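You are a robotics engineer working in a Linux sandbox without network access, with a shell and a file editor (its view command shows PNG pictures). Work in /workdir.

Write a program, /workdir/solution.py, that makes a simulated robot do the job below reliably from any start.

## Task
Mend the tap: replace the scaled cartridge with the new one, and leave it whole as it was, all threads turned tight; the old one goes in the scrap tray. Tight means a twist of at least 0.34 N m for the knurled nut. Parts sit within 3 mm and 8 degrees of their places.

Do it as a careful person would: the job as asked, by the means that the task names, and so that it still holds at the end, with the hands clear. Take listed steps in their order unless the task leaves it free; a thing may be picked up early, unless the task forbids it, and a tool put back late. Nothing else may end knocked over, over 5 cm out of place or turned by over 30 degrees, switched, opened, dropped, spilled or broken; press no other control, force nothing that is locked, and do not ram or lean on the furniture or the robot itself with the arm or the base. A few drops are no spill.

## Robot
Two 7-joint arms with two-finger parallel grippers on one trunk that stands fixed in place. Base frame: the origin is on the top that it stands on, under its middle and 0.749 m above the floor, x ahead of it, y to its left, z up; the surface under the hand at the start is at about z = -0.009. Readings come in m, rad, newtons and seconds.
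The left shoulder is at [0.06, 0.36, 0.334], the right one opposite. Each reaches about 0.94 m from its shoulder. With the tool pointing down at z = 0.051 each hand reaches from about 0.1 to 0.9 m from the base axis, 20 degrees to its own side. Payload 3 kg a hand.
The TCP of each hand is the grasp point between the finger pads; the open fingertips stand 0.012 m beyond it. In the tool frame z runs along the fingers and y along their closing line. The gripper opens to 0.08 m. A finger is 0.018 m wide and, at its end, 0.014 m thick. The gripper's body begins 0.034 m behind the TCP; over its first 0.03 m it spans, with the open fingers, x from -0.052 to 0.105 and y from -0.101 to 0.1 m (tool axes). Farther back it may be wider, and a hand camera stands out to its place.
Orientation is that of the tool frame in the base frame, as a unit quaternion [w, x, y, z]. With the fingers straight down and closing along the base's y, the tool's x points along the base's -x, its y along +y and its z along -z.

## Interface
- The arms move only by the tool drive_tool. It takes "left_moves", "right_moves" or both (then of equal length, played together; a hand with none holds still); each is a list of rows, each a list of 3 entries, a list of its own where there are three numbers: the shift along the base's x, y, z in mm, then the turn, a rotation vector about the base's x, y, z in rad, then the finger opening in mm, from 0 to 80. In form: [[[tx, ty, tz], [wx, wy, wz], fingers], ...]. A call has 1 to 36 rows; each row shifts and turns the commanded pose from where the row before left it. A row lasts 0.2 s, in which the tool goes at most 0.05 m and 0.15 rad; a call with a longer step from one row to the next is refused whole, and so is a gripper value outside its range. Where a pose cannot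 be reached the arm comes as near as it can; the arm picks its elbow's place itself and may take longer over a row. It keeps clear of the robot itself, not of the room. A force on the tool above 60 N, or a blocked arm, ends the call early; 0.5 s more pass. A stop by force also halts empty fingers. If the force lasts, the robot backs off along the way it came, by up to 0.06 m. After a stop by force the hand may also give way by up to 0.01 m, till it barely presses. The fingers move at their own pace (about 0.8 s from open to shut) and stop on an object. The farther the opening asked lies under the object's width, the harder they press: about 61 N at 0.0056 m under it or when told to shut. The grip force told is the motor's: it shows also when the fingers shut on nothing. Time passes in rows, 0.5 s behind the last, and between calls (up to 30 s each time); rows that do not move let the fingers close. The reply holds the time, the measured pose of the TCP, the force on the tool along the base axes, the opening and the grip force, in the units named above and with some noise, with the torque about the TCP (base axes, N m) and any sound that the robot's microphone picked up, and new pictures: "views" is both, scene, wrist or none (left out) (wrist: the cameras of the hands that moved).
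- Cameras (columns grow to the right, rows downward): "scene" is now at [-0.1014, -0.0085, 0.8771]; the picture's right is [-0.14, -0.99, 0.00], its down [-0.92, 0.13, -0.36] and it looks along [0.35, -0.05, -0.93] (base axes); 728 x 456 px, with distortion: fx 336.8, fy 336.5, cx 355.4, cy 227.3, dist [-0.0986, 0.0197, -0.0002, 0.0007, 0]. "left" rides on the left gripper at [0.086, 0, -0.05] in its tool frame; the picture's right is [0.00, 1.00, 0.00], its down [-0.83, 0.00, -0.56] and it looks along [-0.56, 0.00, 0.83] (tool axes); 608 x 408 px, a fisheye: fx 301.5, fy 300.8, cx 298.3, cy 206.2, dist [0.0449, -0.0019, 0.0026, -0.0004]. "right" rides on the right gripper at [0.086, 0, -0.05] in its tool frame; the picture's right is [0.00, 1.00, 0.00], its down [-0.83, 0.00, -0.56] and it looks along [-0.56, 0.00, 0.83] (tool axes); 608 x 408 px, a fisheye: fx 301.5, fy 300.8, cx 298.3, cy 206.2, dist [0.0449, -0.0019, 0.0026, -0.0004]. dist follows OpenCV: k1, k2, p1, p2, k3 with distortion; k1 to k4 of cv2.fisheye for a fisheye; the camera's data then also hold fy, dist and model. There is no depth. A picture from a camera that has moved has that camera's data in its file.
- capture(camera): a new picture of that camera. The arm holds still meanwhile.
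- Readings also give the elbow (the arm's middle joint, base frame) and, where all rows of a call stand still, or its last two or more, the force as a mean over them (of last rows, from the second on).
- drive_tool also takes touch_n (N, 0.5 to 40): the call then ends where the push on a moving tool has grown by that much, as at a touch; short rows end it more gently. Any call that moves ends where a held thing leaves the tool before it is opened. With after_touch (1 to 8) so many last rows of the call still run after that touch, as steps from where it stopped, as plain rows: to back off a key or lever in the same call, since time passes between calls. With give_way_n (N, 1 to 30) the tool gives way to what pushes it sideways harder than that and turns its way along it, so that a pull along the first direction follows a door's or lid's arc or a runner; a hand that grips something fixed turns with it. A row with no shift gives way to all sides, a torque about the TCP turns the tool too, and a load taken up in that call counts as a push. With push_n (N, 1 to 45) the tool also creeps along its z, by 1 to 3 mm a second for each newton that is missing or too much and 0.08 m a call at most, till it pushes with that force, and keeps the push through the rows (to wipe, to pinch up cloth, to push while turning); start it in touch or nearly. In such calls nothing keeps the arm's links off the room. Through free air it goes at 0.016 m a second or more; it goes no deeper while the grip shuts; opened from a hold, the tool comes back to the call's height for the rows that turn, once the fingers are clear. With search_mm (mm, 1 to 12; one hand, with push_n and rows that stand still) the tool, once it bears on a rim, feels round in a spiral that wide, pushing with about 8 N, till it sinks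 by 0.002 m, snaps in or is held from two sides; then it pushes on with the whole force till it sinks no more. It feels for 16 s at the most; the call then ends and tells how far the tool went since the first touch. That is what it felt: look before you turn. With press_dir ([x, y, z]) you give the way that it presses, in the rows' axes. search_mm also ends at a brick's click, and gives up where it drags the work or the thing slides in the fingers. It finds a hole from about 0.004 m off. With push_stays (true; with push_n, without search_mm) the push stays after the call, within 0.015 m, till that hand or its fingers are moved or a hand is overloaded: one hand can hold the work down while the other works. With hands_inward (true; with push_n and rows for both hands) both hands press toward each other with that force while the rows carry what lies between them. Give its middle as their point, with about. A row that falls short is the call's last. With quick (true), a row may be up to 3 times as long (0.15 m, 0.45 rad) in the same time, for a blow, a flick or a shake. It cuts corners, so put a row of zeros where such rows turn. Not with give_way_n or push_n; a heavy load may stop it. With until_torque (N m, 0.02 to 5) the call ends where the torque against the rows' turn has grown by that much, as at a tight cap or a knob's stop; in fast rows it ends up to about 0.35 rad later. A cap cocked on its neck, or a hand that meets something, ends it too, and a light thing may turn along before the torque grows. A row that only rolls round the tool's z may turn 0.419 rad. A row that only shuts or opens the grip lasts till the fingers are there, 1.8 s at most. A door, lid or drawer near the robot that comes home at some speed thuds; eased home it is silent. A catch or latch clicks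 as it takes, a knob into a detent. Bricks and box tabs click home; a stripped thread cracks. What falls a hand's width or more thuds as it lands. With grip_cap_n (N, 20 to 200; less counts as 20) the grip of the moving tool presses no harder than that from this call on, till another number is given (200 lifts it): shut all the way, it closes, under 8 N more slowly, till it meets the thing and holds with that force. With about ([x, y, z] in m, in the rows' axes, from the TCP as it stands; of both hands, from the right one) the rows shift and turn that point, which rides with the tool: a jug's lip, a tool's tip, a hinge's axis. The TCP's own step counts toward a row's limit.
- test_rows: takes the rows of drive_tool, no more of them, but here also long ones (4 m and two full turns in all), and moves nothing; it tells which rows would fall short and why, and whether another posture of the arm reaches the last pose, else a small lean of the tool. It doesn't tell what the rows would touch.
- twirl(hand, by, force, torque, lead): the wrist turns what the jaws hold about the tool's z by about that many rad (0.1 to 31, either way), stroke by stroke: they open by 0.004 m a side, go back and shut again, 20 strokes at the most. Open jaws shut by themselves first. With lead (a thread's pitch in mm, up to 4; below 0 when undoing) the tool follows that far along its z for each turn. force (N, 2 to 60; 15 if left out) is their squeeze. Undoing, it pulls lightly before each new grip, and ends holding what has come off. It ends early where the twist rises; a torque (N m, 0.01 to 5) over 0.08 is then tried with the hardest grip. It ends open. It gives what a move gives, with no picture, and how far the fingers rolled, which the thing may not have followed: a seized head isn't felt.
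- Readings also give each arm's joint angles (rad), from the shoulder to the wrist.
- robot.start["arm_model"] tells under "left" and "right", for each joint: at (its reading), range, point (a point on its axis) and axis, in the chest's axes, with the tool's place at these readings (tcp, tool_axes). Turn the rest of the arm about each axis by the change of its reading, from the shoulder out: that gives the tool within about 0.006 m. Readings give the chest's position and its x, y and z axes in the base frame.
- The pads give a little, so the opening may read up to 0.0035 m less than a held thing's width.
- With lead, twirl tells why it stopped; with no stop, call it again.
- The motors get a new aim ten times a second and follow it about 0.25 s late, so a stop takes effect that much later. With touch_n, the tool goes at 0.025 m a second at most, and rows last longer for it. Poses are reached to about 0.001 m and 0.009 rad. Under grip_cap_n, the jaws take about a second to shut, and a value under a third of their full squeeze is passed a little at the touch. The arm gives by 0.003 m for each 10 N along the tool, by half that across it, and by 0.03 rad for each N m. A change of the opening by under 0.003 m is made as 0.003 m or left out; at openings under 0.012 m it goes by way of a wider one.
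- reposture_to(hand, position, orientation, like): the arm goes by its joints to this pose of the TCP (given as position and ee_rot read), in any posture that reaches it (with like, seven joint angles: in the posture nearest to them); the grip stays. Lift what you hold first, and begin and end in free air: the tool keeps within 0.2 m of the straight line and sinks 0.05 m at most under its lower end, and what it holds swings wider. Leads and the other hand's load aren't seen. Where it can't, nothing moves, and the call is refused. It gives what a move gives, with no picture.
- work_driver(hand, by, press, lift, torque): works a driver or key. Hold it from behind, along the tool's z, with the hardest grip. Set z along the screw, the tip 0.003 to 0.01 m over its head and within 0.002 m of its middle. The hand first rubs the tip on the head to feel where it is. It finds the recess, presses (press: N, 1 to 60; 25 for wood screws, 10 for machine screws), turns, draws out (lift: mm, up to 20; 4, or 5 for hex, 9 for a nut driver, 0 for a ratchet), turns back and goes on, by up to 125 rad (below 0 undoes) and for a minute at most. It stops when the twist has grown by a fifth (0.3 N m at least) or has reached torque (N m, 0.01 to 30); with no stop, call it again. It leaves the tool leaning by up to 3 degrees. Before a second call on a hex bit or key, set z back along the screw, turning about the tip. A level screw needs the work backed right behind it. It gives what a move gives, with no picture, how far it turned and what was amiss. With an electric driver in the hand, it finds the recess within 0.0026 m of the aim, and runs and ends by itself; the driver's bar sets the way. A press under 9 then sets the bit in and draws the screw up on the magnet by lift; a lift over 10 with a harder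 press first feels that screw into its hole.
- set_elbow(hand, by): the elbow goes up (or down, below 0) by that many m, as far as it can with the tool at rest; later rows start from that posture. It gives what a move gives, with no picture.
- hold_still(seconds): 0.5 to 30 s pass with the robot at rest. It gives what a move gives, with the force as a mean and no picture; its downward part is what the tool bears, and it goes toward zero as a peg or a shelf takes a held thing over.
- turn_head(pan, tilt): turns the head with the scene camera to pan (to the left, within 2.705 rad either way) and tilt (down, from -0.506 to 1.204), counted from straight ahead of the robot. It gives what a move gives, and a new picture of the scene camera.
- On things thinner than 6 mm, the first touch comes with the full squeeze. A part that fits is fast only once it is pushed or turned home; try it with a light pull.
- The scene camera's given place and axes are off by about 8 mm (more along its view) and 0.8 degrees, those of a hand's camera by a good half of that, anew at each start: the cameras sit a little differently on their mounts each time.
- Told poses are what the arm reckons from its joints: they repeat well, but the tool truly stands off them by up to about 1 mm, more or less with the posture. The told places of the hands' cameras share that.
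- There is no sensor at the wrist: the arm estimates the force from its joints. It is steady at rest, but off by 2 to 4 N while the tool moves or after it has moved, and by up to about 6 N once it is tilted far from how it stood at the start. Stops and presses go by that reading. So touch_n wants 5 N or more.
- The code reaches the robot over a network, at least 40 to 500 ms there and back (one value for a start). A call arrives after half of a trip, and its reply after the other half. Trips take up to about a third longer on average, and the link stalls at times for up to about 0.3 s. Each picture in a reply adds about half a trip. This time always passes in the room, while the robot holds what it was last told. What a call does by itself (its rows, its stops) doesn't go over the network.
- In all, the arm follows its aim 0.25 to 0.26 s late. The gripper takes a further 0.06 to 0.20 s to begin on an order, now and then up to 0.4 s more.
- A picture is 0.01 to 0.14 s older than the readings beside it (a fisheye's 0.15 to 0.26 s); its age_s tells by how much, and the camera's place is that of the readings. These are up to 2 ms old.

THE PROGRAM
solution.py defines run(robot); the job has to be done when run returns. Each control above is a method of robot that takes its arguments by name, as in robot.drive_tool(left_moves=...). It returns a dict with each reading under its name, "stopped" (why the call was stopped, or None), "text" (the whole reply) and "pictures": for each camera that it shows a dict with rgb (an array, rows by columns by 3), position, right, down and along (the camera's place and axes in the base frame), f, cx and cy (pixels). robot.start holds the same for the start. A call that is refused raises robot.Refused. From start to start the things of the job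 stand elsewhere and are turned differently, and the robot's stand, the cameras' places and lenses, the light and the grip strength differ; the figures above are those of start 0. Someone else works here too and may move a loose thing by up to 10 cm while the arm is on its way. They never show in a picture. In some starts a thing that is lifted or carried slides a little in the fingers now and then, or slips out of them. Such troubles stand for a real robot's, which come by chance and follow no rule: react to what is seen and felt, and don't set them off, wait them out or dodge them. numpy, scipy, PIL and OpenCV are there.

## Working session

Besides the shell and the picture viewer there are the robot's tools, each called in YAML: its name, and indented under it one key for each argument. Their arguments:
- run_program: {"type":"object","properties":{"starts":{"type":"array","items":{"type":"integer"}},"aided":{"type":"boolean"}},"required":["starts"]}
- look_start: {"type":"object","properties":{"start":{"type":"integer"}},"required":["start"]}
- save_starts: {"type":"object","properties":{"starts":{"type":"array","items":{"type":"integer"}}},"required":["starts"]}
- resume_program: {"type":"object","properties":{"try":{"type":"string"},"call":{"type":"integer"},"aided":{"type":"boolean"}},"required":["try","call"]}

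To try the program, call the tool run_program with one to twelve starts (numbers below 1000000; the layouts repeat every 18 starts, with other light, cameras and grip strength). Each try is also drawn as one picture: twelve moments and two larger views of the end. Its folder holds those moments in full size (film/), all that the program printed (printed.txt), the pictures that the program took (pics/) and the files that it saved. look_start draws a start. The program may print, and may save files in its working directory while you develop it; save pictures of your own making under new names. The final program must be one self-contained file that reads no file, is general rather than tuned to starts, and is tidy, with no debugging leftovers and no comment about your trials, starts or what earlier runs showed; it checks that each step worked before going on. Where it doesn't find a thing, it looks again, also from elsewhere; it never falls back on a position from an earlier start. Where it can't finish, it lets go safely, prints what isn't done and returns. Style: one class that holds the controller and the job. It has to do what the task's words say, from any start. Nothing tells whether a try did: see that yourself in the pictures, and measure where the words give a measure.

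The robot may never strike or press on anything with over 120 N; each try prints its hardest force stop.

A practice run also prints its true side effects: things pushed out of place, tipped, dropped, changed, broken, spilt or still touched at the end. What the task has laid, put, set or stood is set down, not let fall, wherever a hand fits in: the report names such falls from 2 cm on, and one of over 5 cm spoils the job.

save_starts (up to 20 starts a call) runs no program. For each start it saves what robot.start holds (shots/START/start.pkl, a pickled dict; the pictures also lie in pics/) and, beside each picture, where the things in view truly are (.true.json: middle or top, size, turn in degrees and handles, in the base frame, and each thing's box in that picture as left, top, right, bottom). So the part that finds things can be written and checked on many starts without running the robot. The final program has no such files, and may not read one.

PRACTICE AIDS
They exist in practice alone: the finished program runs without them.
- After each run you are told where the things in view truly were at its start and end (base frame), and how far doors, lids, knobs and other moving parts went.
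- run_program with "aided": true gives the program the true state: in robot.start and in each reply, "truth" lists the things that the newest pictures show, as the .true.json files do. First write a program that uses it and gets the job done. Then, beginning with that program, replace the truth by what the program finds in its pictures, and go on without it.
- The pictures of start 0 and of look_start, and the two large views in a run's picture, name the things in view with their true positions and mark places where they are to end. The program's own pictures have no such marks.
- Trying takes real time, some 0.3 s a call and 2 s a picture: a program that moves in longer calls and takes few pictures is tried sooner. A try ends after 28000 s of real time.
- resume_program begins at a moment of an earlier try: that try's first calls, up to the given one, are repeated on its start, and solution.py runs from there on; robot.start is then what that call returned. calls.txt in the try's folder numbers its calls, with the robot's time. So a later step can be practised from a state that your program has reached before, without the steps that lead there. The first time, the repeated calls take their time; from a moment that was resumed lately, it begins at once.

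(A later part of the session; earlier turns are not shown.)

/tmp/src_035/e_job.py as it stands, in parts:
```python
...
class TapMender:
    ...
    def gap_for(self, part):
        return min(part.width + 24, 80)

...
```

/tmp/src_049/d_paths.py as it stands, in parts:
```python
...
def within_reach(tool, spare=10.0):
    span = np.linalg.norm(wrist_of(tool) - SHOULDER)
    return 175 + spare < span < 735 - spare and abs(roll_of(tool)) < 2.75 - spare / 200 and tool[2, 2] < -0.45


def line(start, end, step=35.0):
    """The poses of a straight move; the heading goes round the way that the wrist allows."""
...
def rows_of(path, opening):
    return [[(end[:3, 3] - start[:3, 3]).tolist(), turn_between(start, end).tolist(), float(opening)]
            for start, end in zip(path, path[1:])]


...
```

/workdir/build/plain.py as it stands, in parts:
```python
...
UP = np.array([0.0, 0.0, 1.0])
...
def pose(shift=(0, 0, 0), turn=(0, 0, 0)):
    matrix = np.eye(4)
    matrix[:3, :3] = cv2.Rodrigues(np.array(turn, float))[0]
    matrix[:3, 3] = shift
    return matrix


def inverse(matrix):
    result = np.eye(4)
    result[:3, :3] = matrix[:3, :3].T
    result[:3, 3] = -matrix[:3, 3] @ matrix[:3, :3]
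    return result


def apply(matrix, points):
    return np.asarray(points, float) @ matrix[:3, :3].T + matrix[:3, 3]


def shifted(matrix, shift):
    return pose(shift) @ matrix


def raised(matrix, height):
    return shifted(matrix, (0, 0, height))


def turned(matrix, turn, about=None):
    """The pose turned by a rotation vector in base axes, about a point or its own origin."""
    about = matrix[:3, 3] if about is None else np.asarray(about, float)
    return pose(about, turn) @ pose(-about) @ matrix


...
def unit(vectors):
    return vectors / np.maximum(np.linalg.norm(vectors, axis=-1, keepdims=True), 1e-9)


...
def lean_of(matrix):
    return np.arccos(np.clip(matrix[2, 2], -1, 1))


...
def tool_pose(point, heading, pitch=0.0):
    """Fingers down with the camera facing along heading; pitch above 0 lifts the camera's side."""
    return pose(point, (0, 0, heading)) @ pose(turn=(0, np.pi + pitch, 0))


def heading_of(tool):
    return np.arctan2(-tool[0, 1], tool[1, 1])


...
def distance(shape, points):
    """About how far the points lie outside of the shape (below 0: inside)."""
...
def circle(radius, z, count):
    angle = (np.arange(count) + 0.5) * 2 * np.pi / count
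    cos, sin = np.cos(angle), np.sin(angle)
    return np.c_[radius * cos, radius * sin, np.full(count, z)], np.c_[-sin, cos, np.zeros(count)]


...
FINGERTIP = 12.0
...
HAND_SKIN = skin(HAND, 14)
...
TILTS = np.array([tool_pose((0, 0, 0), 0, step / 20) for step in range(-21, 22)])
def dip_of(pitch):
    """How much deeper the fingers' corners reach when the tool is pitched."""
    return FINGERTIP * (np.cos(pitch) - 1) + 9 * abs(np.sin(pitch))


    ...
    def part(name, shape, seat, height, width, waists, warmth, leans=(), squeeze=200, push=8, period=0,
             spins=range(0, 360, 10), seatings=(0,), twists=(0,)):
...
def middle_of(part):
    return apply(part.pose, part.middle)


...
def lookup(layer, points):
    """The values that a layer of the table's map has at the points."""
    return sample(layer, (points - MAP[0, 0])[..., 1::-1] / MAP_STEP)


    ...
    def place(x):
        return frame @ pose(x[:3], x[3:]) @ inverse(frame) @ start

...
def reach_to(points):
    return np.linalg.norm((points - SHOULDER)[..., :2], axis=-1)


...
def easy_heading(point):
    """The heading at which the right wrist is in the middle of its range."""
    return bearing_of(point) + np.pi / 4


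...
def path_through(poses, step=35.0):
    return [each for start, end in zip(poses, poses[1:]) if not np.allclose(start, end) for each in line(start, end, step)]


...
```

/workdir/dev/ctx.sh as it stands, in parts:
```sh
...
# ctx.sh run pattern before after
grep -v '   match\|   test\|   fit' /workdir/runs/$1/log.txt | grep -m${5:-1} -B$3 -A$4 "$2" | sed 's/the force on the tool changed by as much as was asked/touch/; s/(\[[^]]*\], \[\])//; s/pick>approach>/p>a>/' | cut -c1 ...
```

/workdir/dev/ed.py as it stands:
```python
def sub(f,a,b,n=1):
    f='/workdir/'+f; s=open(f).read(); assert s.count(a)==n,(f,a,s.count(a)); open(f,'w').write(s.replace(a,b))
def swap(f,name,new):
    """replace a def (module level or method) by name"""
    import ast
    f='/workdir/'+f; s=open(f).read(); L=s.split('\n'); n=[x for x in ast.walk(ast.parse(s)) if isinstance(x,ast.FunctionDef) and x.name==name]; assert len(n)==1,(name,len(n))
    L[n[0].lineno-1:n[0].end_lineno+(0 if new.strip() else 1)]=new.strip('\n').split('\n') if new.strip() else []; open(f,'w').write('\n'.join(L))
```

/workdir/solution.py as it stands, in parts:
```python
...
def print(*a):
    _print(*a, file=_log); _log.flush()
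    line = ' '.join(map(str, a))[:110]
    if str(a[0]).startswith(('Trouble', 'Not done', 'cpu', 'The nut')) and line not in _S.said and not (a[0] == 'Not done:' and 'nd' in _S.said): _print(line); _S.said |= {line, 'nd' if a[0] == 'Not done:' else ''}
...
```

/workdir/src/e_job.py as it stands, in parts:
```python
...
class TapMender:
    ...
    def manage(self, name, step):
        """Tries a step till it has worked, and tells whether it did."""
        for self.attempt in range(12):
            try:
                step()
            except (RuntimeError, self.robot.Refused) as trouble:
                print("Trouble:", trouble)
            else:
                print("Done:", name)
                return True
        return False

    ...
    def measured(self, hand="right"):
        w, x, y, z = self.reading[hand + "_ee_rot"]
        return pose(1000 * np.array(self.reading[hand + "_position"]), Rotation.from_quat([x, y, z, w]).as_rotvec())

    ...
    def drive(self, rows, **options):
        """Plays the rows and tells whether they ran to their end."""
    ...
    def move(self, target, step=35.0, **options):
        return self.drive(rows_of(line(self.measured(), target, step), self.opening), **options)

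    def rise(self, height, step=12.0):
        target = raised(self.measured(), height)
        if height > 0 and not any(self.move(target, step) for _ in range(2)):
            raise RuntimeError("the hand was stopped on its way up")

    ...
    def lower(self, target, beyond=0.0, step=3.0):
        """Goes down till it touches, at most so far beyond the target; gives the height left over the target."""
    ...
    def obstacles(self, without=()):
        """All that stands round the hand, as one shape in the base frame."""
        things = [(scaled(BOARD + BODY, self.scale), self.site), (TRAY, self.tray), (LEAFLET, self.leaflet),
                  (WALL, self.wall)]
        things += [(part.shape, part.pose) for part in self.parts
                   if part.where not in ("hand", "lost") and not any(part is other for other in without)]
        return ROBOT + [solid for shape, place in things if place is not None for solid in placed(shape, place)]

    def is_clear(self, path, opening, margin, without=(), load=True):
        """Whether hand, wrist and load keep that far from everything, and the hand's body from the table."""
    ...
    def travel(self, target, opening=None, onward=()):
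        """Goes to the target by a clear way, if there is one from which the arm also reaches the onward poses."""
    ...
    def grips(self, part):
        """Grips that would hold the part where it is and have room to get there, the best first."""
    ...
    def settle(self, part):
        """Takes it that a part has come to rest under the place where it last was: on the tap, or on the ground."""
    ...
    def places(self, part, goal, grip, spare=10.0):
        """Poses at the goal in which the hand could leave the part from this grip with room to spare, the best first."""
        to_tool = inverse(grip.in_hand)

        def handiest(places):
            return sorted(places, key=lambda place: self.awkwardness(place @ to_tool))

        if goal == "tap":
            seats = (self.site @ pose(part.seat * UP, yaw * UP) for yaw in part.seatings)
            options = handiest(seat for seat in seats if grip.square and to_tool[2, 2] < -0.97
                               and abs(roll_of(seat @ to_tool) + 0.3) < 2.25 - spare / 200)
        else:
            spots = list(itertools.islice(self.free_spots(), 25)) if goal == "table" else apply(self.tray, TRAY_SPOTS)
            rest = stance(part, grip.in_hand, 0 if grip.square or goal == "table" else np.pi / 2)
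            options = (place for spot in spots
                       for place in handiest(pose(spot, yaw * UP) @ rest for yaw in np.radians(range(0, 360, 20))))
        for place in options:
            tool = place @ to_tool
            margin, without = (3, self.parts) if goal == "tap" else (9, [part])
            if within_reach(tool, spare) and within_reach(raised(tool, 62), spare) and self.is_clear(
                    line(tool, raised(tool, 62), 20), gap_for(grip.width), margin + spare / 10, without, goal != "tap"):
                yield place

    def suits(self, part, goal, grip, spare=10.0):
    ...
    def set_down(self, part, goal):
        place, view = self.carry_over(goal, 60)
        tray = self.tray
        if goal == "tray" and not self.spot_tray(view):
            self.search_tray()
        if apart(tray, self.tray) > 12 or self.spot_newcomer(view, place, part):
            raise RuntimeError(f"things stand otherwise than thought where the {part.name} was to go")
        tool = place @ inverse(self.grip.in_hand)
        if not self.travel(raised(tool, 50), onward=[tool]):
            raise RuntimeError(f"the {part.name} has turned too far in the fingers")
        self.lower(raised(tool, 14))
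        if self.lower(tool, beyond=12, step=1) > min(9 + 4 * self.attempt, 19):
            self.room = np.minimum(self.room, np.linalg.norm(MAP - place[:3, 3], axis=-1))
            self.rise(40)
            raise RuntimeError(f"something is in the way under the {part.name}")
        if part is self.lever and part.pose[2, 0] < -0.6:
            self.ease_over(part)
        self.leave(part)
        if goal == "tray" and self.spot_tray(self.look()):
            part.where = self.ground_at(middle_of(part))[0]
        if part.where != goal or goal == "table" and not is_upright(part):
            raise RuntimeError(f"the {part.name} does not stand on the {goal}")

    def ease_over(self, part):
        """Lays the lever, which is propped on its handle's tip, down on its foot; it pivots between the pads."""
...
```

resume_program:
  try: "038_start7"
  call: 577
  aided: true

```text
start 7: the program ran to its end; ended at 1632 s after 67 calls; force stops 2, the hardest at 61 N; side effects: none; picture: runs/053_start7/film.png
truly, at the start (base frame, m): new cartridge middle [0.324, 0.289, 0.03], turned -94.0 degrees; tap lever middle [0.254, 0.043, 0.153], turned -92.0 degrees; dome cover middle [0.255, 0.078, 0.111], turned -92.0 degrees; scrap top [0.167, -0.11, -0.006], turned -122.0 degrees; mixer tap leaflet middle [0.529, 0.001, 0.124], turned -82.0 degrees
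truly, at the end (base frame, m): new cartridge middle [0.256, 0.078, 0.116], turned 85.0 degrees; tap lever middle [0.347, -0.109, 0.008], turned 121.0 degrees; dome cover middle [0.255, 0.078, 0.111], turned 111.0 degrees; scaled cartridge middle [0.182, -0.092, 0.034], turned 130.0 degrees; scrap top [0.167, -0.11, -0.006], turned -122.0 degrees; mixer tap leaflet middle [0.529, 0.001, 0.124], turned -82.0 degrees; scrap tray middle [0.167, -0.11, 0.003], turned -122.0 degrees
Trouble: skip
Trouble: the hand could not get at the lever
Trouble: the lever is not where it was let go
Trouble: there is no room to lay the lever down
cpu 31 s, pictures 13
```

```bash
cd /workdir && f() { grep -v '   match\|   test\|   fit' runs/$1/log.txt | sed 's/the force on the tool changed by as much as was asked/touch/; s/(\[[^]]*\], \[\])//' | cut -c1-170; }; f 051_start5 | head -62; echo ======; f 052_start11 | tail -22
```

```text
Trouble: skip
  77.0 approach>lookouts>travel [293.7, 161.9, 252.2] h58.9 l20.1 F[0.5, 0.5, 1.1] Tz-0.04 w79.8 
  77.8 approach>lookouts>look [293.8, 162.0, 252.2] h59.1 l20.2 F[0.4, 0.5, 1.1] Tz-0.03 w79.8 
   SEE ground v[0] lever 0.36 [315.2, 176.9, 15.5] l0 ('TRUE', [0.468, 0.315, 0.011], 176)
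  84.1 approach>go_above>travel [316.1, 177.1, 78.4] h91.7 l11.4 F[-1.4, -0.3, -0.1] Tz0.12 w54.7 
  85.0 approach>look [316.1, 177.0, 78.5] h91.7 l11.3 F[-1.0, -0.1, -0.1] Tz0.10 w54.7 
   SEE ground v[0, 1] lever 0.20 [315.6, 172.3, 15.2] l0 ('TRUE', [0.468, 0.315, 0.011], 176)
   SEE ground v[1] lever 0.44 [450.6, 282.5, 11.0] l176 ('TRUE', [0.468, 0.315, 0.011], 176)
   SEE ground v[1] lever 0.20 [437.0, 248.3, 15.5] l0 ('TRUE', [0.468, 0.315, 0.011], 176)
  97.0 approach>search>lookouts>travel [328.4, 172.0, 253.0] h161.5 l20.1 F[0.0, 2.1, -0.3] Tz-0.21 w79.8 
  97.8 approach>search>lookouts>look [328.4, 172.0, 252.7] h161.2 l20.0 F[0.0, 1.9, -0.4] Tz-0.20 w79.8 
   SEE ground v[2] lever 0.49 [451.4, 283.5, 10.9] l176 ('TRUE', [0.468, 0.315, 0.011], 176)
   SEE ground v[2] lever 0.29 [486.1, 360.5, 15.5] l0 ('TRUE', [0.468, 0.315, 0.011], 176)
 105.2 approach>lookouts>travel [394.8, 208.9, 234.3] h52.1 l0.5 F[0.3, -0.1, 0.2] Tz-0.23 w79.8 
 106.1 approach>lookouts>look [394.5, 208.7, 233.9] h52.3 l0.3 F[0.7, 0.2, 0.0] Tz-0.23 w79.8 
   SEE ground v[2, 3] lever 0.52 [451.6, 283.7, 11.0] l176 ('TRUE', [0.468, 0.315, 0.011], 176)
 115.9 pull_free>travel [450.7, 282.8, 82.0] h-45.4 l0.1 F[1.7, 0.0, 0.6] Tz0.07 w0.0 
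 121.5 pull_free>lower>move [450.9, 283.9, 39.7] h-45.4 l0.4 F[0.4, 1.4, 0.4] Tz0.09 w0.0 ['stopped in row 25 : touch']
 128.3 pull_free>move [340.4, 238.2, 39.4] h-45.3 l0.6 F[1.8, 1.3, 5.6] Tz-0.07 w0.0 
 129.8 pull_free>rise>move [339.2, 236.3, 74.1] h-45.3 l0.3 F[1.0, 1.3, -1.0] Tz-0.25 w0.0 
Trouble: the hand could not get at the lever
 139.1 approach>lookouts>travel [355.8, 233.4, 254.8] h161.6 l20.3 F[1.5, 2.0, -0.4] Tz-0.26 w80.0 
 139.9 approach>lookouts>look [356.1, 233.8, 254.8] h161.2 l20.2 F[0.9, 1.6, -0.9] Tz-0.25 w80.0 
   SEE ground v[4] lever 0.47 [343.1, 239.4, 11.0] l176 ('TRUE', [0.36, 0.271, 0.011], 176)
 145.9 approach>lookouts>travel [335.4, 226.1, 253.5] h58.1 l20.1 F[0.2, -0.6, 1.0] Tz0.05 w80.0 
 146.8 approach>lookouts>look [335.2, 226.2, 253.3] h58.4 l20.2 F[0.0, 0.1, 0.8] Tz0.09 w80.0 
   SEE ground v[4, 5] lever 0.49 [343.3, 239.5, 11.0] l176 ('TRUE', [0.36, 0.271, 0.011], 176)
   SEE ground v[5] new cartridge 0.55 [241.7, 225.5, 39.0] l0 ('TRUE', [0.242, 0.225, 0.038], 0)
 161.3 pull_free>travel [342.6, 239.1, 81.0] h121.0 l0.3 F[0.1, -0.1, -1.4] Tz0.12 w0.0 
 166.4 pull_free>lower>move [342.9, 239.2, 40.2] h121.0 l0.3 F[0.3, -0.1, 0.6] Tz-0.05 w0.0 ['stopped in row 23 : touch']
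 169.1 pull_free>move [338.5, 201.7, 39.9] h121.1 l0.7 F[0.0, 2.9, 8.4] Tz0.00 w0.0 
 170.5 pull_free>rise>move [338.3, 198.7, 75.6] h121.1 l0.2 F[0.5, -0.2, -1.7] Tz-0.35 w0.0 
Trouble: the hand could not get at the lever
 174.7 approach>go_above>travel [338.2, 202.3, 77.4] h33.5 l0.3 F[1.2, -0.3, -0.4] Tz-0.05 w67.9 
 175.5 approach>look [338.3, 202.3, 77.5] h33.6 l0.3 F[1.3, -0.2, -0.5] Tz-0.05 w67.9 
   SEE ground v[6] lever 0.55 [339.0, 201.7, 10.8] l176 ('TRUE', [0.355, 0.234, 0.011], 176)
 179.6 pick>move [338.3, 201.0, 70.0] h33.1 l0.4 F[0.1, 0.5, 0.4] Tz0.00 w67.9 
 183.8 pick>lower>move [338.6, 201.3, 16.7] h33.1 l0.3 F[0.2, -0.6, -0.4] Tz0.06 w67.9 
 185.5 pick>set_fingers [338.6, 201.2, 16.5] h33.2 l0.3 F[0.6, -0.6, -0.4] Tz0.09 w44.4 
   grip force 55.3
 187.2 pick>take>rise>move [338.9, 201.3, 32.3] h33.2 l0.3 F[1.5, 0.8, -4.0] Tz-0.24 w44.4 
 188.2 lift_clear>rise>move [338.0, 200.9, 47.1] h33.2 l0.4 F[-0.2, -0.5, -3.6] Tz-0.22 w44.4 
 193.4 set_down>carry_over>travel [396.5, -160.0, 139.9] h99.9 l59.9 F[-2.0, 0.6, -2.4] Tz0.11 w44.4 
 194.2 set_down>carry_over>look [396.5, -160.1, 139.4] h99.9 l59.9 F[-1.3, 1.3, -2.8] Tz0.10 w44.4 
   GRIP lever moved [-0. -0. -0.] turned [0. 0. 0.]
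 195.8 set_down>travel [395.5, -160.3, 130.7] h100.4 l60.4 F[-1.1, 1.7, -2.5] Tz0.16 w44.4 
 199.0 set_down>lower>move [396.0, -160.5, 94.6] h99.7 l59.8 F[-0.7, 0.8, -1.4] Tz0.23 w44.4 
 202.8 set_down>lower>move [396.4, -160.4, 82.0] h99.9 l59.8 F[0.5, 1.1, -1.9] Tz0.03 w44.4 ['stopped in row 16 : touch']
 204.1 set_down>lower>move [395.8, -160.4, 82.6] h100.0 l60.1 F[-0.9, 0.2, -2.2] Tz0.05 w44.4 ['stopped in row 3 : touch']
 205.6 set_down>ease_over>rise>move [395.4, -160.7, 122.1] h100.0 l60.1 F[0.5, -0.5, -2.4] Tz-0.13 w44.4 
Trouble: there is no room to lay the lever down
 207.3 set_down>carry_over>travel [396.4, -159.4, 139.5] h119.8 l60.3 F[-0.5, 0.3, -3.0] Tz-0.09 w44.4 
 208.1 set_down>carry_over>look [396.4, -159.8, 139.9] h119.9 l60.3 F[0.0, 0.4, -2.6] Tz-0.10 w44.4 
   GRIP lever moved [-0. -0.  0.] turned [-0.  0.  0.]
 209.6 set_down>travel [395.7, -159.9, 130.4] h120.0 l60.1 F[0.1, 1.8, -3.4] Tz0.09 w44.4 
 212.9 set_down>lower>move [396.2, -159.7, 93.4] h119.9 l60.1 F[-0.4, 0.9, -3.2] Tz0.10 w44.4 
 216.6 set_down>lower>move [395.8, -159.8, 82.0] h119.9 l60.2 F[0.4, 1.3, -1.2] Tz-0.22 w44.4 ['stopped in row 15 : touch']
 217.9 set_down>lower>move [396.2, -160.0, 82.1] h119.9 l60.2 F[-0.4, 1.1, -1.8] Tz-0.17 w44.4 ['stopped in row 3 : touch']
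 219.4 set_down>ease_over>rise>move [395.9, -160.2, 122.0] h119.9 l60.2 F[-0.9, 1.9, -3.6] Tz-0.28 w44.4 
Trouble: there is no room to lay the lever down
 227.8 set_down>carry_over>travel [395.9, -160.0, 139.7] h-59.8 l60.0 F[2.3, 0.3, -3.1] Tz0.18 w44.2 
 228.7 set_down>carry_over>look [396.0, -160.2, 140.3] h-59.8 l60.0 F[1.9, 0.0, -3.1] Tz0.10 w44.2 
======
 812.6 pick>set_fingers [271.0, -6.5, 17.1] h-13.3 l42.8 F[1.8, 0.1, -1.3] Tz0.15 w42.7 
   grip force 47.7
 814.2 pick>take>rise>move [271.4, -6.4, 33.3] h-13.3 l42.8 F[0.9, -0.7, -3.0] Tz-0.08 w42.2 
 815.2 lift_clear>rise>move [270.6, -6.3, 46.5] h-13.2 l42.8 F[1.5, -0.4, -5.3] Tz-0.02 w42.1 
 823.6 set_down>carry_over>travel [254.1, -44.2, 197.6] h129.8 l53.6 F[2.1, -1.0, -3.2] Tz0.15 w41.8 
 825.6 set_down>carry_over>travel [252.5, -46.2, 141.2] h140.0 l60.1 F[2.8, -1.1, -2.8] Tz0.23 w41.8 
 826.4 set_down>carry_over>look [252.4, -46.3, 141.4] h140.0 l60.0 F[2.7, -1.1, -2.8] Tz0.23 w41.8 
   GRIP lever moved [-0.  0.  0.] turned [0. 0. 0.]
 827.7 set_down>travel [252.0, -48.5, 130.8] h140.0 l60.3 F[1.1, 0.8, -2.8] Tz0.22 w41.8 
 830.7 set_down>lower>move [252.4, -48.0, 95.3] h140.0 l60.0 F[1.8, -0.6, -2.6] Tz0.24 w41.8 
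 836.7 set_down>lower>move [252.2, -48.0, 68.6] h140.1 l60.3 F[2.2, -0.2, -0.2] Tz0.37 w41.8 
 839.0 set_down>ease_over>move [252.1, -47.8, 58.3] h140.1 l0.3 F[1.0, -2.0, 0.9] Tz0.05 w42.1 
 843.5 set_down>ease_over [291.7, -82.4, 10.4] h140.5 l0.5 F[1.3, 0.2, -2.0] Tz0.15 w41.9 ['stopped in row 19 : the force on the tool passed its limit at 66 N (the readin
Trouble* 844 set_down>ease_over stopped in row 19 : the force on the tool passed its limit at 66 N (the readings are from after the stop)
 844.5 set_down>leave>let_go>set_fingers [291.6, -81.5, 9.3] h140.3 l0.1 F[0.1, -0.9, -1.6] Tz0.04 w66.9 
 845.2 set_down>leave>look [291.5, -81.6, 9.4] h140.3 l0.1 F[0.0, -0.8, -1.7] Tz0.04 w66.9 
   SEE ground v[3] lever 0.48 [283.0, -83.1, 13.6] l0 ('TRUE', [0.26, -0.058, 0.014], 0)
 848.3 set_down>leave>rise>move [292.1, -81.8, 70.4] h140.2 l0.1 F[0.4, -1.3, -2.3] Tz0.04 w66.9 
 849.1 set_down>leave>look [292.1, -81.6, 70.2] h140.3 l0.1 F[0.4, -1.3, -2.2] Tz0.03 w66.9 
   SEE ground v[4] lever 0.53 [282.5, -82.3, 13.4] l0 ('TRUE', [0.26, -0.058, 0.014], 0)
Done: test
cpu 10 s, pictures 5
```

```bash
cd /workdir && f() { grep -v '   match\|   test\|   fit' runs/$1/log.txt | sed 's/the force on the tool changed by as much as was asked/touch/; s/(\[[^]]*\], \[\])//' | cut -c1-170; }; f 053_start7 | tail -72
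```

```text
1480.1 approach>lookouts>look [431.2, -155.1, 252.5] h127.3 l20.2 F[-1.3, -1.1, -0.6] Tz0.04 w79.9 
   SEE ground v[0, 1] lever 0.51 [421.8, -144.7, 1.6] l176 ('TRUE', [0.412, -0.179, 0.004], 176)
1492.0 pull_free>travel [422.3, -144.8, 71.3] h30.3 l0.3 F[-1.1, -1.4, 0.1] Tz-0.12 w0.0 
1497.5 pull_free>lower>move [423.2, -144.2, 32.1] h30.3 l0.4 F[-0.3, -1.2, 0.6] Tz0.07 w0.0 ['stopped in row 24 : touch']
1502.3 pull_free>move [375.9, -79.9, 32.1] h30.1 l0.2 F[0.5, -2.8, 7.4] Tz-0.01 w0.0 
1503.8 pull_free>rise>move [374.8, -80.4, 68.8] h30.3 l0.2 F[-0.8, -1.7, -0.8] Tz-0.03 w0.0 
Trouble: the hand could not get at the lever
1506.6 approach>go_above>travel [374.3, -80.0, 71.0] h42.9 l11.3 F[-1.7, -0.5, 0.7] Tz-0.06 w67.7 
1507.6 approach>look [374.4, -80.2, 70.5] h42.8 l11.2 F[-0.9, -0.4, 0.5] Tz-0.18 w67.7 
   SEE ground v[2] lever 0.55 [375.0, -80.8, 2.0] l176 ('TRUE', [0.365, -0.115, 0.004], 176)
1510.2 pick>move [375.7, -80.6, 62.2] h44.0 l11.6 F[-0.7, 0.4, -0.5] Tz0.08 w67.7 
1514.6 pick>lower>move [375.5, -80.6, 8.9] h44.2 l11.2 F[-1.4, -0.3, 0.0] Tz0.02 w67.7 
1516.5 pick>set_fingers [375.7, -80.5, 8.7] h44.2 l11.2 F[-1.4, 0.0, 1.0] Tz0.01 w44.2 
   grip force 35.3
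1518.3 pick>take>rise>move [374.9, -80.5, 24.5] h44.2 l11.2 F[-1.5, -0.4, -3.0] Tz-0.04 w44.2 
1519.6 lift_clear>rise>move [375.2, -80.5, 38.7] h44.2 l11.2 F[-0.9, -0.5, -3.3] Tz-0.15 w44.2 
1528.0 set_down>carry_over>travel [349.8, -111.6, 82.5] h-99.9 l59.9 F[0.3, 0.2, -3.6] Tz-0.18 w44.2 
1529.0 set_down>carry_over>look [349.4, -111.4, 82.7] h-99.9 l59.9 F[0.2, 0.2, -3.6] Tz-0.19 w44.2 
   GRIP lever moved [-0. -0.  0.] turned [ 0. -0.  0.]
1530.9 set_down>travel [347.6, -112.2, 72.1] h-100.4 l60.3 F[0.4, 0.4, -3.0] Tz-0.25 w44.2 
1534.1 set_down>lower>move [347.3, -111.9, 35.6] h-99.9 l60.1 F[0.1, 0.7, -4.4] Tz-0.11 w44.2 
1540.0 set_down>lower>move [348.7, -112.3, 14.0] h-100.0 l60.3 F[0.4, 0.5, -1.7] Tz-0.15 w44.2 ['stopped in row 25 : touch']
1541.3 set_down>leave>let_go>set_fingers [348.0, -112.4, 13.9] h-100.0 l60.3 F[0.0, 0.5, -1.6] Tz-0.18 w68.3 
1542.3 set_down>leave>look [348.0, -112.4, 13.9] h-100.0 l60.3 F[0.0, 0.5, -1.6] Tz-0.19 w68.3 
   SEE ground v[4] lever 0.18 [331.5, -88.1, 6.1] l0 ('TRUE', [0.313, -0.057, 0.004], 176)
1545.6 set_down>leave>rise>move [347.4, -112.7, 75.5] h-99.9 l60.2 F[0.5, 1.5, -3.2] Tz-0.26 w68.3 
1546.6 set_down>leave>look [347.4, -112.6, 75.4] h-100.0 l60.3 F[0.5, 1.3, -3.2] Tz-0.27 w68.3 
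   SEE ground v[5] lever 0.22 [350.3, -90.3, 6.0] l0 ('TRUE', [0.313, -0.057, 0.004], 176)
Trouble: the lever is not where it was let go
1549.8 approach>go_above>travel [350.6, -104.7, 72.0] h-97.6 l42.8 F[-0.4, -0.1, -2.3] Tz-0.21 w68.3 
1550.9 approach>look [350.6, -104.8, 72.0] h-97.5 l42.8 F[-0.5, -0.1, -2.3] Tz-0.22 w68.3 
   SEE ground v[6] lever 0.24 [347.2, -97.4, 6.0] l0 ('TRUE', [0.313, -0.057, 0.004], 176)
   SEE ground v[6] lever 0.53 [343.2, -72.1, 1.3] l176 ('TRUE', [0.313, -0.057, 0.004], 176)
   SEE ground v[6] lever 0.29 [303.6, -19.1, 6.1] l0 ('TRUE', [0.313, -0.057, 0.004], 176)
1560.1 approach>go_above>travel [343.6, -73.1, 71.6] h-25.4 l43.1 F[-0.2, -3.7, -5.0] Tz-0.23 w68.3 
1561.1 approach>look [343.6, -73.1, 71.9] h-25.4 l43.0 F[-0.2, -3.7, -5.0] Tz-0.23 w68.3 
   SEE ground v[6, 7] lever 0.58 [343.5, -72.2, 1.6] l176 ('TRUE', [0.313, -0.057, 0.004], 176)
1565.4 approach>go_above>travel [343.6, -72.3, 72.1] h-26.1 l31.6 F[0.6, -2.5, -2.7] Tz-0.20 w68.3 
1566.4 approach>look [343.7, -72.3, 72.2] h-25.9 l31.6 F[0.6, -2.6, -2.7] Tz-0.20 w68.3 
   SEE ground v[6, 7, 8] lever 0.61 [343.7, -72.2, 1.7] l176 ('TRUE', [0.313, -0.057, 0.004], 176)
1571.2 pick>move [343.6, -72.1, 63.3] h-25.9 l31.3 F[-0.2, -3.1, -1.9] Tz-0.33 w68.3 
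1575.7 pick>lower>move [344.0, -72.5, 9.6] h-26.0 l32.0 F[0.8, -4.2, -2.0] Tz-0.22 w68.3 
1577.6 pick>set_fingers [344.0, -72.4, 9.6] h-26.0 l32.0 F[0.5, -4.1, -1.4] Tz-0.13 w44.5 
   grip force 34.8
1579.3 pick>take>rise>move [343.7, -72.0, 25.2] h-26.0 l31.9 F[0.5, -3.6, -5.2] Tz-0.35 w44.5 
1580.5 lift_clear>rise>move [343.6, -71.8, 39.8] h-26.0 l31.9 F[-0.5, -2.6, -4.4] Tz-0.27 w44.5 
1588.8 set_down>carry_over>travel [349.9, -113.0, 141.4] h119.9 l60.2 F[0.2, -1.6, -6.4] Tz-0.19 w43.9 
1589.8 set_down>carry_over>look [349.6, -112.8, 141.1] h119.7 l60.2 F[0.4, -1.8, -6.5] Tz-0.18 w43.9 
   GRIP lever moved [ 0.99 -0.11  1.81] turned [ -0.01 -26.19  -0.02]
1592.4 set_down>travel [348.1, -112.2, 133.2] h120.4 l34.2 F[0.5, -1.3, -3.0] Tz-0.12 w43.9 
1595.6 set_down>lower>move [348.6, -112.0, 97.1] h119.8 l34.2 F[-0.6, -1.1, -3.1] Tz-0.02 w43.9 
1599.5 set_down>lower>move [348.9, -112.0, 85.3] h119.8 l33.6 F[0.8, -2.8, -2.2] Tz-0.12 w43.9 ['stopped in row 16 : touch']
1601.0 set_down>lower>move [348.4, -111.6, 84.8] h119.9 l33.8 F[0.4, -2.9, -2.0] Tz-0.35 w43.9 ['stopped in row 4 : touch']
1602.5 set_down>lower>move [348.7, -111.7, 84.8] h119.9 l33.8 F[0.7, -3.3, -1.8] Tz-0.15 w43.9 ['stopped in row 4 : touch']
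1604.2 set_down>ease_over>rise>move [347.9, -112.4, 125.2] h119.9 l33.8 F[0.3, -2.0, -4.0] Tz-0.10 w43.9 
Trouble: there is no room to lay the lever down
1606.4 set_down>carry_over>travel [348.2, -111.7, 129.2] h120.1 l60.3 F[1.0, -2.1, -5.9] Tz-0.31 w43.9 
1607.4 set_down>carry_over>look [348.4, -111.6, 128.9] h120.2 l60.3 F[1.2, -2.2, -6.2] Tz-0.21 w43.9 
   GRIP lever moved [ 0.  0. -0.] turned [-0.  0. -0.]
1609.3 set_down>travel [347.6, -112.6, 118.3] h119.7 l60.3 F[1.6, -1.9, -5.8] Tz-0.22 w43.9 
1612.6 set_down>lower>move [347.8, -112.2, 82.1] h120.1 l60.3 F[0.5, -1.9, -4.3] Tz-0.08 w43.9 
1616.8 set_down>lower>move [347.9, -111.3, 68.0] h120.2 l60.2 F[1.2, -3.2, -4.1] Tz-0.28 w43.9 ['stopped in row 17 : touch']
1619.4 set_down>ease_over>move [346.3, -109.8, 55.5] h119.9 l0.2 F[0.0, -1.1, 0.8] Tz-0.11 w44.2 
1623.9 set_down>ease_over [366.7, -142.2, 2.1] h119.9 l0.1 F[-3.0, -0.6, 27.1] Tz-0.14 w44.2 
1626.1 set_down>leave>let_go>set_fingers [366.6, -142.4, 2.1] h119.9 l0.1 F[-1.4, -2.1, -0.5] Tz0.09 w68.3 
1627.1 set_down>leave>look [366.5, -142.5, 2.1] h119.9 l0.0 F[-1.4, -2.2, -0.4] Tz0.09 w68.3 
   SEE ground v[11] lever 0.39 [364.7, -139.1, 6.0] l0 ('TRUE', [0.347, -0.109, 0.008], 0)
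1630.4 set_down>leave>rise>move [366.2, -142.6, 55.1] h119.9 l0.1 F[-0.2, -0.9, -1.8] Tz0.01 w68.3 
1631.5 set_down>leave>look [366.5, -142.6, 55.0] h119.9 l0.0 F[-0.2, -0.9, -1.8] Tz0.02 w68.3 
   SEE ground v[12] lever 0.41 [364.3, -138.1, 5.9] l0 ('TRUE', [0.347, -0.109, 0.008], 0)
Done: test
cpu 31 s, pictures 13
```

```bash
cd /workdir && cat > /tmp/e2.py <<'EOF'
exec(open('/workdir/dev/ed.py').read())
swap('src/e_job.py','ease_over','')
sub('src/e_job.py','''        if part is self.lever and part.pose[2, 0] < -0.6:
            self.ease_over(part)
''','''        if path := laying_path(part, part.pose, self.grip.in_hand):
            upright = turned(part.pose, lean_of(part.pose) * righting_axis(part.pose))
            self.move(path[0], push_n=10, press_dir=[0, 0, -1], grip_cap_n=20)
            self.drive(rows_of([self.measured(), *path[1:]], 0))
            part.pose = shifted(upright, path[-1][:3, 3] - upright[:3, 3])
''')
sub('src/e_job.py','''            if within_reach(tool, spare) and within_reach(raised(tool, 62), spare) and self.is_clear(
                    line(tool, raised(tool, 62), 20), gap_for(grip.width), margin + spare / 10, without, goal != "tap"):
                yield place
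''','''            if (within_reach(tool, spare) and within_reach(raised(tool, 62), spare)
                    and self.is_clear(line(tool, raised(tool, 62), 20), gap, margin + spare / 10, without, goal != "tap")
                    and self.is_clear(laying_path(part, place, grip.in_hand), gap, margin, without, False)):
                yield place
''')
sub('src/e_job.py','''        to_tool = inverse(grip.in_hand)
''','''        to_tool, gap = inverse(grip.in_hand), gap_for(grip.width)
''')
swap('src/d_paths.py','stance','''
def needs_prop(part, in_hand):
    """Whether it is the lever held upside down, which is righted by propping it on its handle's tip."""
    return part.name == "lever" and lean_of(in_hand) < 1.5


def stance(part, in_hand, lean=0.0):
    """The pose near the origin, nearest to that lean, in which the hand can hold the part on or just over the ground."""
    ups, top = TILTS[:, 2, :3], -in_hand[:3, 0] if needs_prop(part, in_hand) else in_hand[:3, 2]
    foot, hand = (apply(in_hand, part.skin) @ ups.T).min(0), (HAND_SKIN @ ups.T).min(0) - 5.5
    best = np.argmin(np.abs(np.arccos(np.clip(ups @ top, -1, 1)) - lean) + np.pi * (foot - hand > 14))
    return raised(TILTS[best], -min(foot[best], hand[best])) @ in_hand


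def righting_axis(place):
    return unit(np.cross(place[:3, 2], UP))


def laying_path(part, place, in_hand):
    """The tool's poses that lay a propped lever down on its foot while it pivots between the pads; else none."""
    if not needs_prop(part, in_hand):
        return []
    points, hub, heading = apply(place, part.skin), part.holds[1][0] * UP, heading_of(place @ inverse(in_hand))
    arc = (turned(place, angle * righting_axis(place), points[points[:, 2].argmin()])
           for angle in np.linspace(0, lean_of(place) - 0.42, 20))
    return [tool_pose(apply(each, hub), heading) @ pose(-apply(in_hand, hub)) for each in arc]
''')
EOF
python3 /tmp/e2.py && ./mk /tmp/hook.py && sed -n '/def set_down/,/def insert/p' src/e_job.py
```

```text
1602 build/plain.py
    def set_down(self, part, goal):
        place, view = self.carry_over(goal, 60)
        tray = self.tray
        if goal == "tray" and not self.spot_tray(view):
            self.search_tray()
        if apart(tray, self.tray) > 12 or self.spot_newcomer(view, place, part):
            raise RuntimeError(f"things stand otherwise than thought where the {part.name} was to go")
        tool = place @ inverse(self.grip.in_hand)
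        if not self.travel(raised(tool, 50), onward=[tool]):
            raise RuntimeError(f"the {part.name} has turned too far in the fingers")
        self.lower(raised(tool, 14))
        if self.lower(tool, beyond=12, step=1) > min(9 + 4 * self.attempt, 19):
            self.room = np.minimum(self.room, np.linalg.norm(MAP - place[:3, 3], axis=-1))
            self.rise(40)
            raise RuntimeError(f"something is in the way under the {part.name}")
        if path := laying_path(part, part.pose, self.grip.in_hand):
            upright = turned(part.pose, lean_of(part.pose) * righting_axis(part.pose))
            self.move(path[0], push_n=10, press_dir=[0, 0, -1], grip_cap_n=20)
            self.drive(rows_of([self.measured(), *path[1:]], 0))
            part.pose = shifted(upright, path[-1][:3, 3] - upright[:3, 3])
        self.leave(part)
        if goal == "tray" and self.spot_tray(self.look()):
            part.where = self.ground_at(middle_of(part))[0]
        if part.where != goal or goal == "table" and not is_upright(part):
            raise RuntimeError(f"the {part.name} does not stand on the {goal}")

    def insert(self, part):
```

resume_program:
  try: "038_start5"
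  call: 29
  aided: true

```text
start 5: the program ran to its end; ended at 532 s after 127 calls; force stops 0; side effects: none; picture: runs/054_start5/film.png
truly, at the start (base frame, m): new cartridge middle [0.242, 0.225, 0.038], turned -68.0 degrees; tap lever middle [0.255, 0.058, 0.16], turned -88.0 degrees; dome cover middle [0.253, 0.093, 0.118], turned -88.0 degrees; scrap top [0.265, -0.113, 0.001], turned -92.0 degrees; mixer tap leaflet middle [0.547, -0.026, 0.126], turned -74.0 degrees; scrap tray middle [0.265, -0.113, 0.011], turned -92.0 degrees
truly, at the end (base frame, m): new cartridge middle [0.242, 0.225, 0.038], turned -68.0 degrees; tap lever middle [0.369, 0.167, 0.011], turned 64.0 degrees; dome cover middle [0.253, 0.093, 0.118], turned -88.0 degrees; scaled cartridge middle [0.253, 0.093, 0.124], turned -88.0 degrees; scrap top [0.265, -0.113, 0.001], turned -92.0 degrees; mixer tap leaflet middle [0.547, -0.026, 0.126], turned -74.0 degrees; scrap tray middle [0.265, -0.113, 0.011], turned -92.0 degrees
Trouble: skip
Trouble: the hand could not get at the lever
cpu 154 s, pictures 24
```

resume_program:
  try: "038_start11"
  call: 387
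  aided: true

```text
start 11: the program ran to its end; ended at 858 s after 30 calls; force stops 0; side effects: none; picture: runs/055_start11/film.png
truly, at the start (base frame, m): new cartridge middle [0.318, 0.234, 0.036], turned 9.0 degrees; tap lever middle [0.232, 0.086, 0.155], turned -86.0 degrees; dome cover middle [0.23, 0.12, 0.114], turned -86.0 degrees; scrap top [0.209, -0.193, 0.001], turned -105.0 degrees; mixer tap leaflet middle [0.492, 0.173, 0.131], turned -86.0 degrees
truly, at the end (base frame, m): new cartridge middle [0.23, 0.121, 0.119], turned 95.0 degrees; tap lever middle [0.334, -0.051, 0.014], turned 66.0 degrees; dome cover middle [0.23, 0.12, 0.114], turned -92.0 degrees; scaled cartridge middle [0.199, -0.192, 0.04], turned 10.0 degrees; scrap top [0.209, -0.193, 0.001], turned -105.0 degrees; scrap tray middle [0.209, -0.193, 0.01], turned -105.0 degrees; mixer tap leaflet middle [0.492, 0.173, 0.131], turned -86.0 degrees
Trouble: skip
cpu 18 s, pictures 6
```

resume_program:
  try: "038_start7"
  call: 577
  aided: true

```text
start 7: the program ran to its end; ended at 1601 s after 55 calls; force stops 0; side effects: none; picture: runs/056_start7/film.png
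truly, at the start (base frame, m): new cartridge middle [0.324, 0.289, 0.03], turned -94.0 degrees; tap lever middle [0.254, 0.043, 0.153], turned -92.0 degrees; dome cover middle [0.255, 0.078, 0.111], turned -92.0 degrees; scrap top [0.167, -0.11, -0.006], turned -122.0 degrees; mixer tap leaflet middle [0.529, 0.001, 0.124], turned -82.0 degrees
truly, at the end (base frame, m): new cartridge middle [0.256, 0.078, 0.116], turned 85.0 degrees; tap lever middle [0.355, -0.158, 0.008], turned 100.0 degrees; dome cover middle [0.255, 0.078, 0.111], turned 111.0 degrees; scaled cartridge middle [0.182, -0.092, 0.034], turned 130.0 degrees; scrap top [0.167, -0.11, -0.006], turned -122.0 degrees; scrap tray middle [0.167, -0.11, 0.003], turned -122.0 degrees; mixer tap leaflet middle [0.529, 0.001, 0.124], turned -82.0 degrees
Trouble: skip
Trouble: the hand could not get at the lever
Trouble: the lever does not stand on the table
cpu 22 s, pictures 10
```

```bash
cd /workdir && cat > dev/lg.sh <<'EOF'
#!/bin/bash
grep -v '   match\|   test\|   fit' /workdir/runs/$1/log.txt | sed 's/the force on the tool changed by as much as was asked/touch/; s/(\[[^]]*\], \[\])//' | cut -c1-170
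EOF
chmod +x dev/lg.sh; dev/lg.sh 054_start5 | grep "pull_free>move\|Trouble\|SEE" | head -30; echo =====; dev/lg.sh 056_start7 | grep -A22 -m1 "pick>set_fingers"
```

```text
Trouble: skip
   SEE ground v[0] lever 0.36 [315.1, 177.0, 15.5] l0 ('TRUE', [0.468, 0.315, 0.011], 176)
   SEE ground v[0, 1] lever 0.19 [318.4, 172.4, 15.2] l0 ('TRUE', [0.468, 0.315, 0.011], 176)
   SEE ground v[1] lever 0.45 [450.5, 282.5, 11.0] l176 ('TRUE', [0.468, 0.315, 0.011], 176)
   SEE ground v[2] lever 0.54 [451.5, 283.7, 10.9] l176 ('TRUE', [0.468, 0.315, 0.011], 176)
   SEE ground v[2] lever 0.30 [485.8, 359.0, 15.5] l0 ('TRUE', [0.468, 0.315, 0.011], 176)
   SEE ground v[2] lever 0.29 [221.2, -161.4, 19.6] l0 ('TRUE', [0.468, 0.315, 0.011], 176)
   SEE ground v[2, 3] lever 0.51 [451.7, 284.0, 10.9] l176 ('TRUE', [0.468, 0.315, 0.011], 176)
 130.1 pull_free>move [341.1, 238.9, 39.5] h-45.3 l0.7 F[0.8, -1.3, 7.3] Tz-0.03 w0.0 
Trouble: the hand could not get at the lever
   SEE ground v[4] lever 0.49 [342.0, 238.5, 11.0] l176 ('TRUE', [0.358, 0.27, 0.011], 176)
   SEE ground v[4, 5] lever 0.51 [342.1, 238.4, 11.0] l176 ('TRUE', [0.358, 0.27, 0.011], 176)
 170.2 pull_free>move [352.8, 161.3, 39.7] h6.7 l0.7 F[1.0, 2.2, 7.7] Tz-0.03 w0.0 
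Trouble: the hand could not get at the lever
   SEE ground v[6] lever 0.51 [352.9, 161.0, 11.1] l176 ('TRUE', [0.369, 0.193, 0.011], 176)
   SEE ground v[6] new cartridge 0.26 [326.7, 119.6, 15.9] l90 ('TRUE', [0.242, 0.225, 0.038], 0)
   SEE ground v[6, 7] lever 0.52 [353.5, 161.4, 11.1] l176 ('TRUE', [0.369, 0.193, 0.011], 176)
 213.6 pull_free>move [348.0, 122.6, 39.7] h-20.5 l0.4 F[0.3, 1.7, 9.2] Tz-0.03 w0.0 
Trouble: the hand could not get at the lever
   SEE ground v[8] lever 0.45 [348.2, 123.1, 11.1] l176 ('TRUE', [0.365, 0.155, 0.011], 176)
   SEE ground v[8, 9] lever 0.51 [348.8, 123.1, 11.2] l176 ('TRUE', [0.365, 0.155, 0.011], 176)
 252.3 pull_free>move [354.9, 163.3, 39.8] h-10.8 l0.4 F[-1.2, -2.7, 10.0] Tz-0.09 w0.0 
Trouble: the hand could not get at the lever
   SEE ground v[10] lever 0.52 [354.0, 161.6, 15.5] l0 ('TRUE', [0.37, 0.195, 0.011], 176)
   SEE ground v[10, 11] lever 0.53 [354.3, 162.8, 11.2] l176 ('TRUE', [0.37, 0.195, 0.011], 176)
 290.1 pull_free>move [349.4, 124.8, 39.6] h-20.3 l0.6 F[0.7, 1.3, 7.5] Tz-0.13 w0.0 
Trouble: the hand could not get at the lever
   SEE ground v[12] lever 0.48 [348.8, 125.0, 11.0] l176 ('TRUE', [0.366, 0.157, 0.011], 176)
   SEE ground v[12, 13] lever 0.54 [349.4, 125.0, 11.2] l176 ('TRUE', [0.366, 0.157, 0.011], 176)
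 328.2 pull_free>move [354.6, 165.8, 39.7] h-10.6 l0.6 F[0.1, -1.9, 8.9] Tz-0.13 w0.0 
=====
1517.1 pick>set_fingers [374.0, -80.4, 8.0] h43.5 l11.3 F[-0.6, -2.5, 0.5] Tz-0.09 w44.2 
   grip force 35.1
1519.0 pick>take>rise>move [374.3, -80.7, 24.5] h43.5 l11.3 F[-1.1, -1.9, -2.5] Tz-0.05 w44.2 
1520.1 lift_clear>rise>move [374.2, -80.6, 37.2] h43.5 l11.3 F[-1.4, -2.5, -3.0] Tz-0.12 w44.2 
1525.9 set_down>carry_over>travel [348.5, -113.1, 134.1] h99.9 l60.0 F[0.8, -0.4, -4.7] Tz-0.19 w44.2 
1526.8 set_down>carry_over>look [348.5, -113.0, 133.9] h99.8 l59.9 F[0.6, -0.4, -4.6] Tz-0.18 w44.2 
   GRIP lever moved [-0. -0. -0.] turned [ 0.  0. -0.]
1528.8 set_down>travel [348.1, -111.3, 124.3] h99.9 l60.3 F[0.3, -0.9, -3.8] Tz-0.12 w44.2 
1532.1 set_down>lower>move [348.5, -112.4, 88.7] h100.4 l59.9 F[1.5, -1.2, -4.4] Tz-0.16 w44.2 
1535.8 set_down>lower>move [348.7, -112.8, 77.5] h100.2 l60.0 F[-0.3, -0.1, -3.1] Tz-0.13 w44.2 ['stopped in row 15 : touch']
1537.3 set_down>lower>move [348.7, -112.8, 77.2] h100.2 l60.0 F[-0.4, -0.4, -3.2] Tz-0.09 w44.2 ['stopped in row 4 : touch']
1539.8 set_down>move [347.8, -111.7, 51.8] h100.1 l0.6 F[-0.8, -0.6, -1.8] Tz0.10 w43.9 
1544.3 set_down [362.0, -206.9, 8.6] h100.1 l0.2 F[-3.5, -0.6, 7.1] Tz-0.08 w43.5 
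1546.3 set_down>leave>let_go>set_fingers [362.3, -206.9, 8.5] h100.0 l0.1 F[-1.8, -0.9, -0.1] Tz-0.03 w68.3 
1547.3 set_down>leave>look [362.3, -206.9, 8.6] h100.0 l0.1 F[-1.8, -0.9, -0.1] Tz-0.03 w68.3 
   SEE ground v[4] lever 0.41 [361.8, -206.0, 1.6] l176 ('TRUE', [0.387, -0.234, 0.004], 176)
1550.9 set_down>leave>rise>move [361.9, -207.5, 67.6] h100.1 l0.3 F[-1.3, -1.5, -1.1] Tz0.00 w68.3 
1551.8 set_down>leave>look [362.1, -207.6, 67.5] h100.1 l0.3 F[-1.3, -1.5, -1.1] Tz0.00 w68.3 
   SEE ground v[5] lever 0.53 [361.7, -207.4, 1.4] l176 ('TRUE', [0.387, -0.234, 0.004], 176)
Trouble: the lever does not stand on the table
1557.0 approach>go_above>travel [360.8, -206.7, 72.5] h134.5 l42.6 F[-1.2, -0.7, 0.0] Tz0.05 w68.3 
1557.9 approach>look [360.8, -206.8, 72.4] h134.5 l42.6 F[-1.2, -0.7, 0.0] Tz0.06 w68.3 
   SEE ground v[6] lever 0.61 [362.2, -207.6, 1.6] l176 ('TRUE', [0.387, -0.234, 0.004], 176)
```

```bash
cd /workdir && cat > /tmp/e3.py <<'EOF'
exec(open('/workdir/dev/ed.py').read())
swap('src/e_job.py','pull_free','''
    def ways_out(self, part):
        """Shifts by which a part could be dragged: first those after which it can be gripped, the roomiest ahead."""
        others, points, middle = self.obstacles([part]), apply(part.pose, part.skin), middle_of(part)
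        least = min(distance(others, points).min(), 0) - 1
        shifts = [shift for length in (40, 80, 120, 200) for shift in circle(length, 0, 24)[0]
                  if lookup(self.top, np.array([middle + shift]))[0]
                  and distance(others, np.linspace(points, points + shift, 14)).min() > least]
        shifts.sort(key=lambda shift: np.linalg.norm(shift) / 4 + abs(reach_to(middle + shift) - 500) / 2
                    - min(distance(others, middle + shift + 25 * UP), 85))
        for shift in shifts:
            if any(self.grips(Record(**{**vars(part), "pose": shifted(part.pose, shift)}))):
                yield shift
        yield from shifts

    def pull_free(self, part):
        """Presses on a part with the shut fingers and drags it to where the hand has more room."""
        part.where = "lost"
        crest = np.array([*apply(part.pose, part.middle * 0.6)[:2], apply(part.pose, part.skin)[:, 2].max() + FINGERTIP])
        tools = (tool_pose(crest + dip_of(pitch) * UP, easy_heading(crest) + roll, pitch)
                 for pitch in PITCHES for roll in sorted(np.arange(-2.6, 2.7, 0.2), key=abs))
        tools = [tool for tool in tools if within_reach(tool) and self.is_clear([tool, raised(tool, 40)], 0, 2)]
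        for shift, tool in ((shift, tool) for shift in self.ways_out(part) for tool in tools[:20]) if tools else ():
            way = [raised(tool, 40), tool, shifted(tool, shift), shifted(tool, shift + 120 * UP)]
            if self.is_clear(path_through(way), 0, 2) and self.travel(way[0], 0, way[1:]):
                if self.lower(tool, beyond=9, step=2) > -7:
                    start = self.measured()
                    self.move(shifted(start, shift), 4, push_n=8, press_dir=[0, 0, -1])
                    part.pose = shifted(part.pose, self.measured()[:3, 3] - start[:3, 3])
                    self.settle(part)
                self.rise(40)
                return
''')
EOF
python3 /tmp/e3.py && ./mk /tmp/hook.py
```

```text
1608 build/plain.py
```

resume_program:
  try: "038_start5"
  call: 29
  aided: true

```text
start 5: the program ran to its end; ended at 288 s after 84 calls; force stops 0; side effects: none; picture: runs/057_start5/film.png
truly, at the start (base frame, m): new cartridge middle [0.242, 0.225, 0.038], turned -68.0 degrees; tap lever middle [0.255, 0.058, 0.16], turned -88.0 degrees; dome cover middle [0.253, 0.093, 0.118], turned -88.0 degrees; scrap top [0.265, -0.113, 0.001], turned -92.0 degrees; mixer tap leaflet middle [0.547, -0.026, 0.126], turned -74.0 degrees; scrap tray middle [0.265, -0.113, 0.011], turned -92.0 degrees
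truly, at the end (base frame, m): new cartridge middle [0.242, 0.225, 0.038], turned -68.0 degrees; tap lever middle [0.382, -0.202, 0.015], turned 90.0 degrees; dome cover middle [0.253, 0.093, 0.118], turned -88.0 degrees; scaled cartridge middle [0.253, 0.093, 0.124], turned -88.0 degrees; scrap top [0.265, -0.113, 0.001], turned -92.0 degrees; scrap tray middle [0.265, -0.113, 0.011], turned -92.0 degrees; mixer tap leaflet middle [0.547, -0.026, 0.126], turned -74.0 degrees
Trouble: skip
Trouble: the hand could not get at the lever
Trouble: the lever does not stand on the table
cpu 43 s, pictures 16
```

```bash
cd /workdir && python3 - <<'EOF'
exec(open('/workdir/dev/ed.py').read())
sub('src/e_job.py','except (RuntimeError, self.robot.Refused) as trouble:','except (RuntimeError, ValueError, self.robot.Refused) as trouble:')
EOF
./mk final; awk 'length>120 {print FILENAME": "FNR": "length}' src/*.py; python3 -m pyflakes solution.py 2>&1 | head; python3 - <<'EOF'
import ast,re
s=open('/workdir/solution.py').read(); t=ast.parse(s)
names=[n.name for n in ast.walk(t) if isinstance(n,ast.FunctionDef)]+[x.id for n in t.body if isinstance(n,ast.Assign) for x in n.targets if isinstance(x,ast.Name)]
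print([n for n in names if len(re.findall(r'\b'+n+r'\b',s))<2])
EOF
grep -n '#' solution.py | grep -v -- '-----'
```

```text
1608 build/plain.py
src/a_geom.py: 111: 121
src/b_things.py: 6: 121
src/c_see.py: 136: 125
src/c_see.py: 190: 126
src/c_see.py: 234: 121
src/c_see.py: 312: 123
src/d_paths.py: 50: 123
src/d_paths.py: 59: 121
src/e_job.py: 149: 122
src/e_job.py: 170: 124
src/e_job.py: 172: 122
src/e_job.py: 253: 121
src/e_job.py: 304: 127
src/e_job.py: 476: 121
src/e_job.py: 528: 121
src/e_job.py: 578: 121
src/e_job.py: 613: 121
src/e_job.py: 624: 121
src/e_job.py: 643: 121
src/e_job.py: 736: 128
python3.13: No module named pyflakes
['__init__']
```

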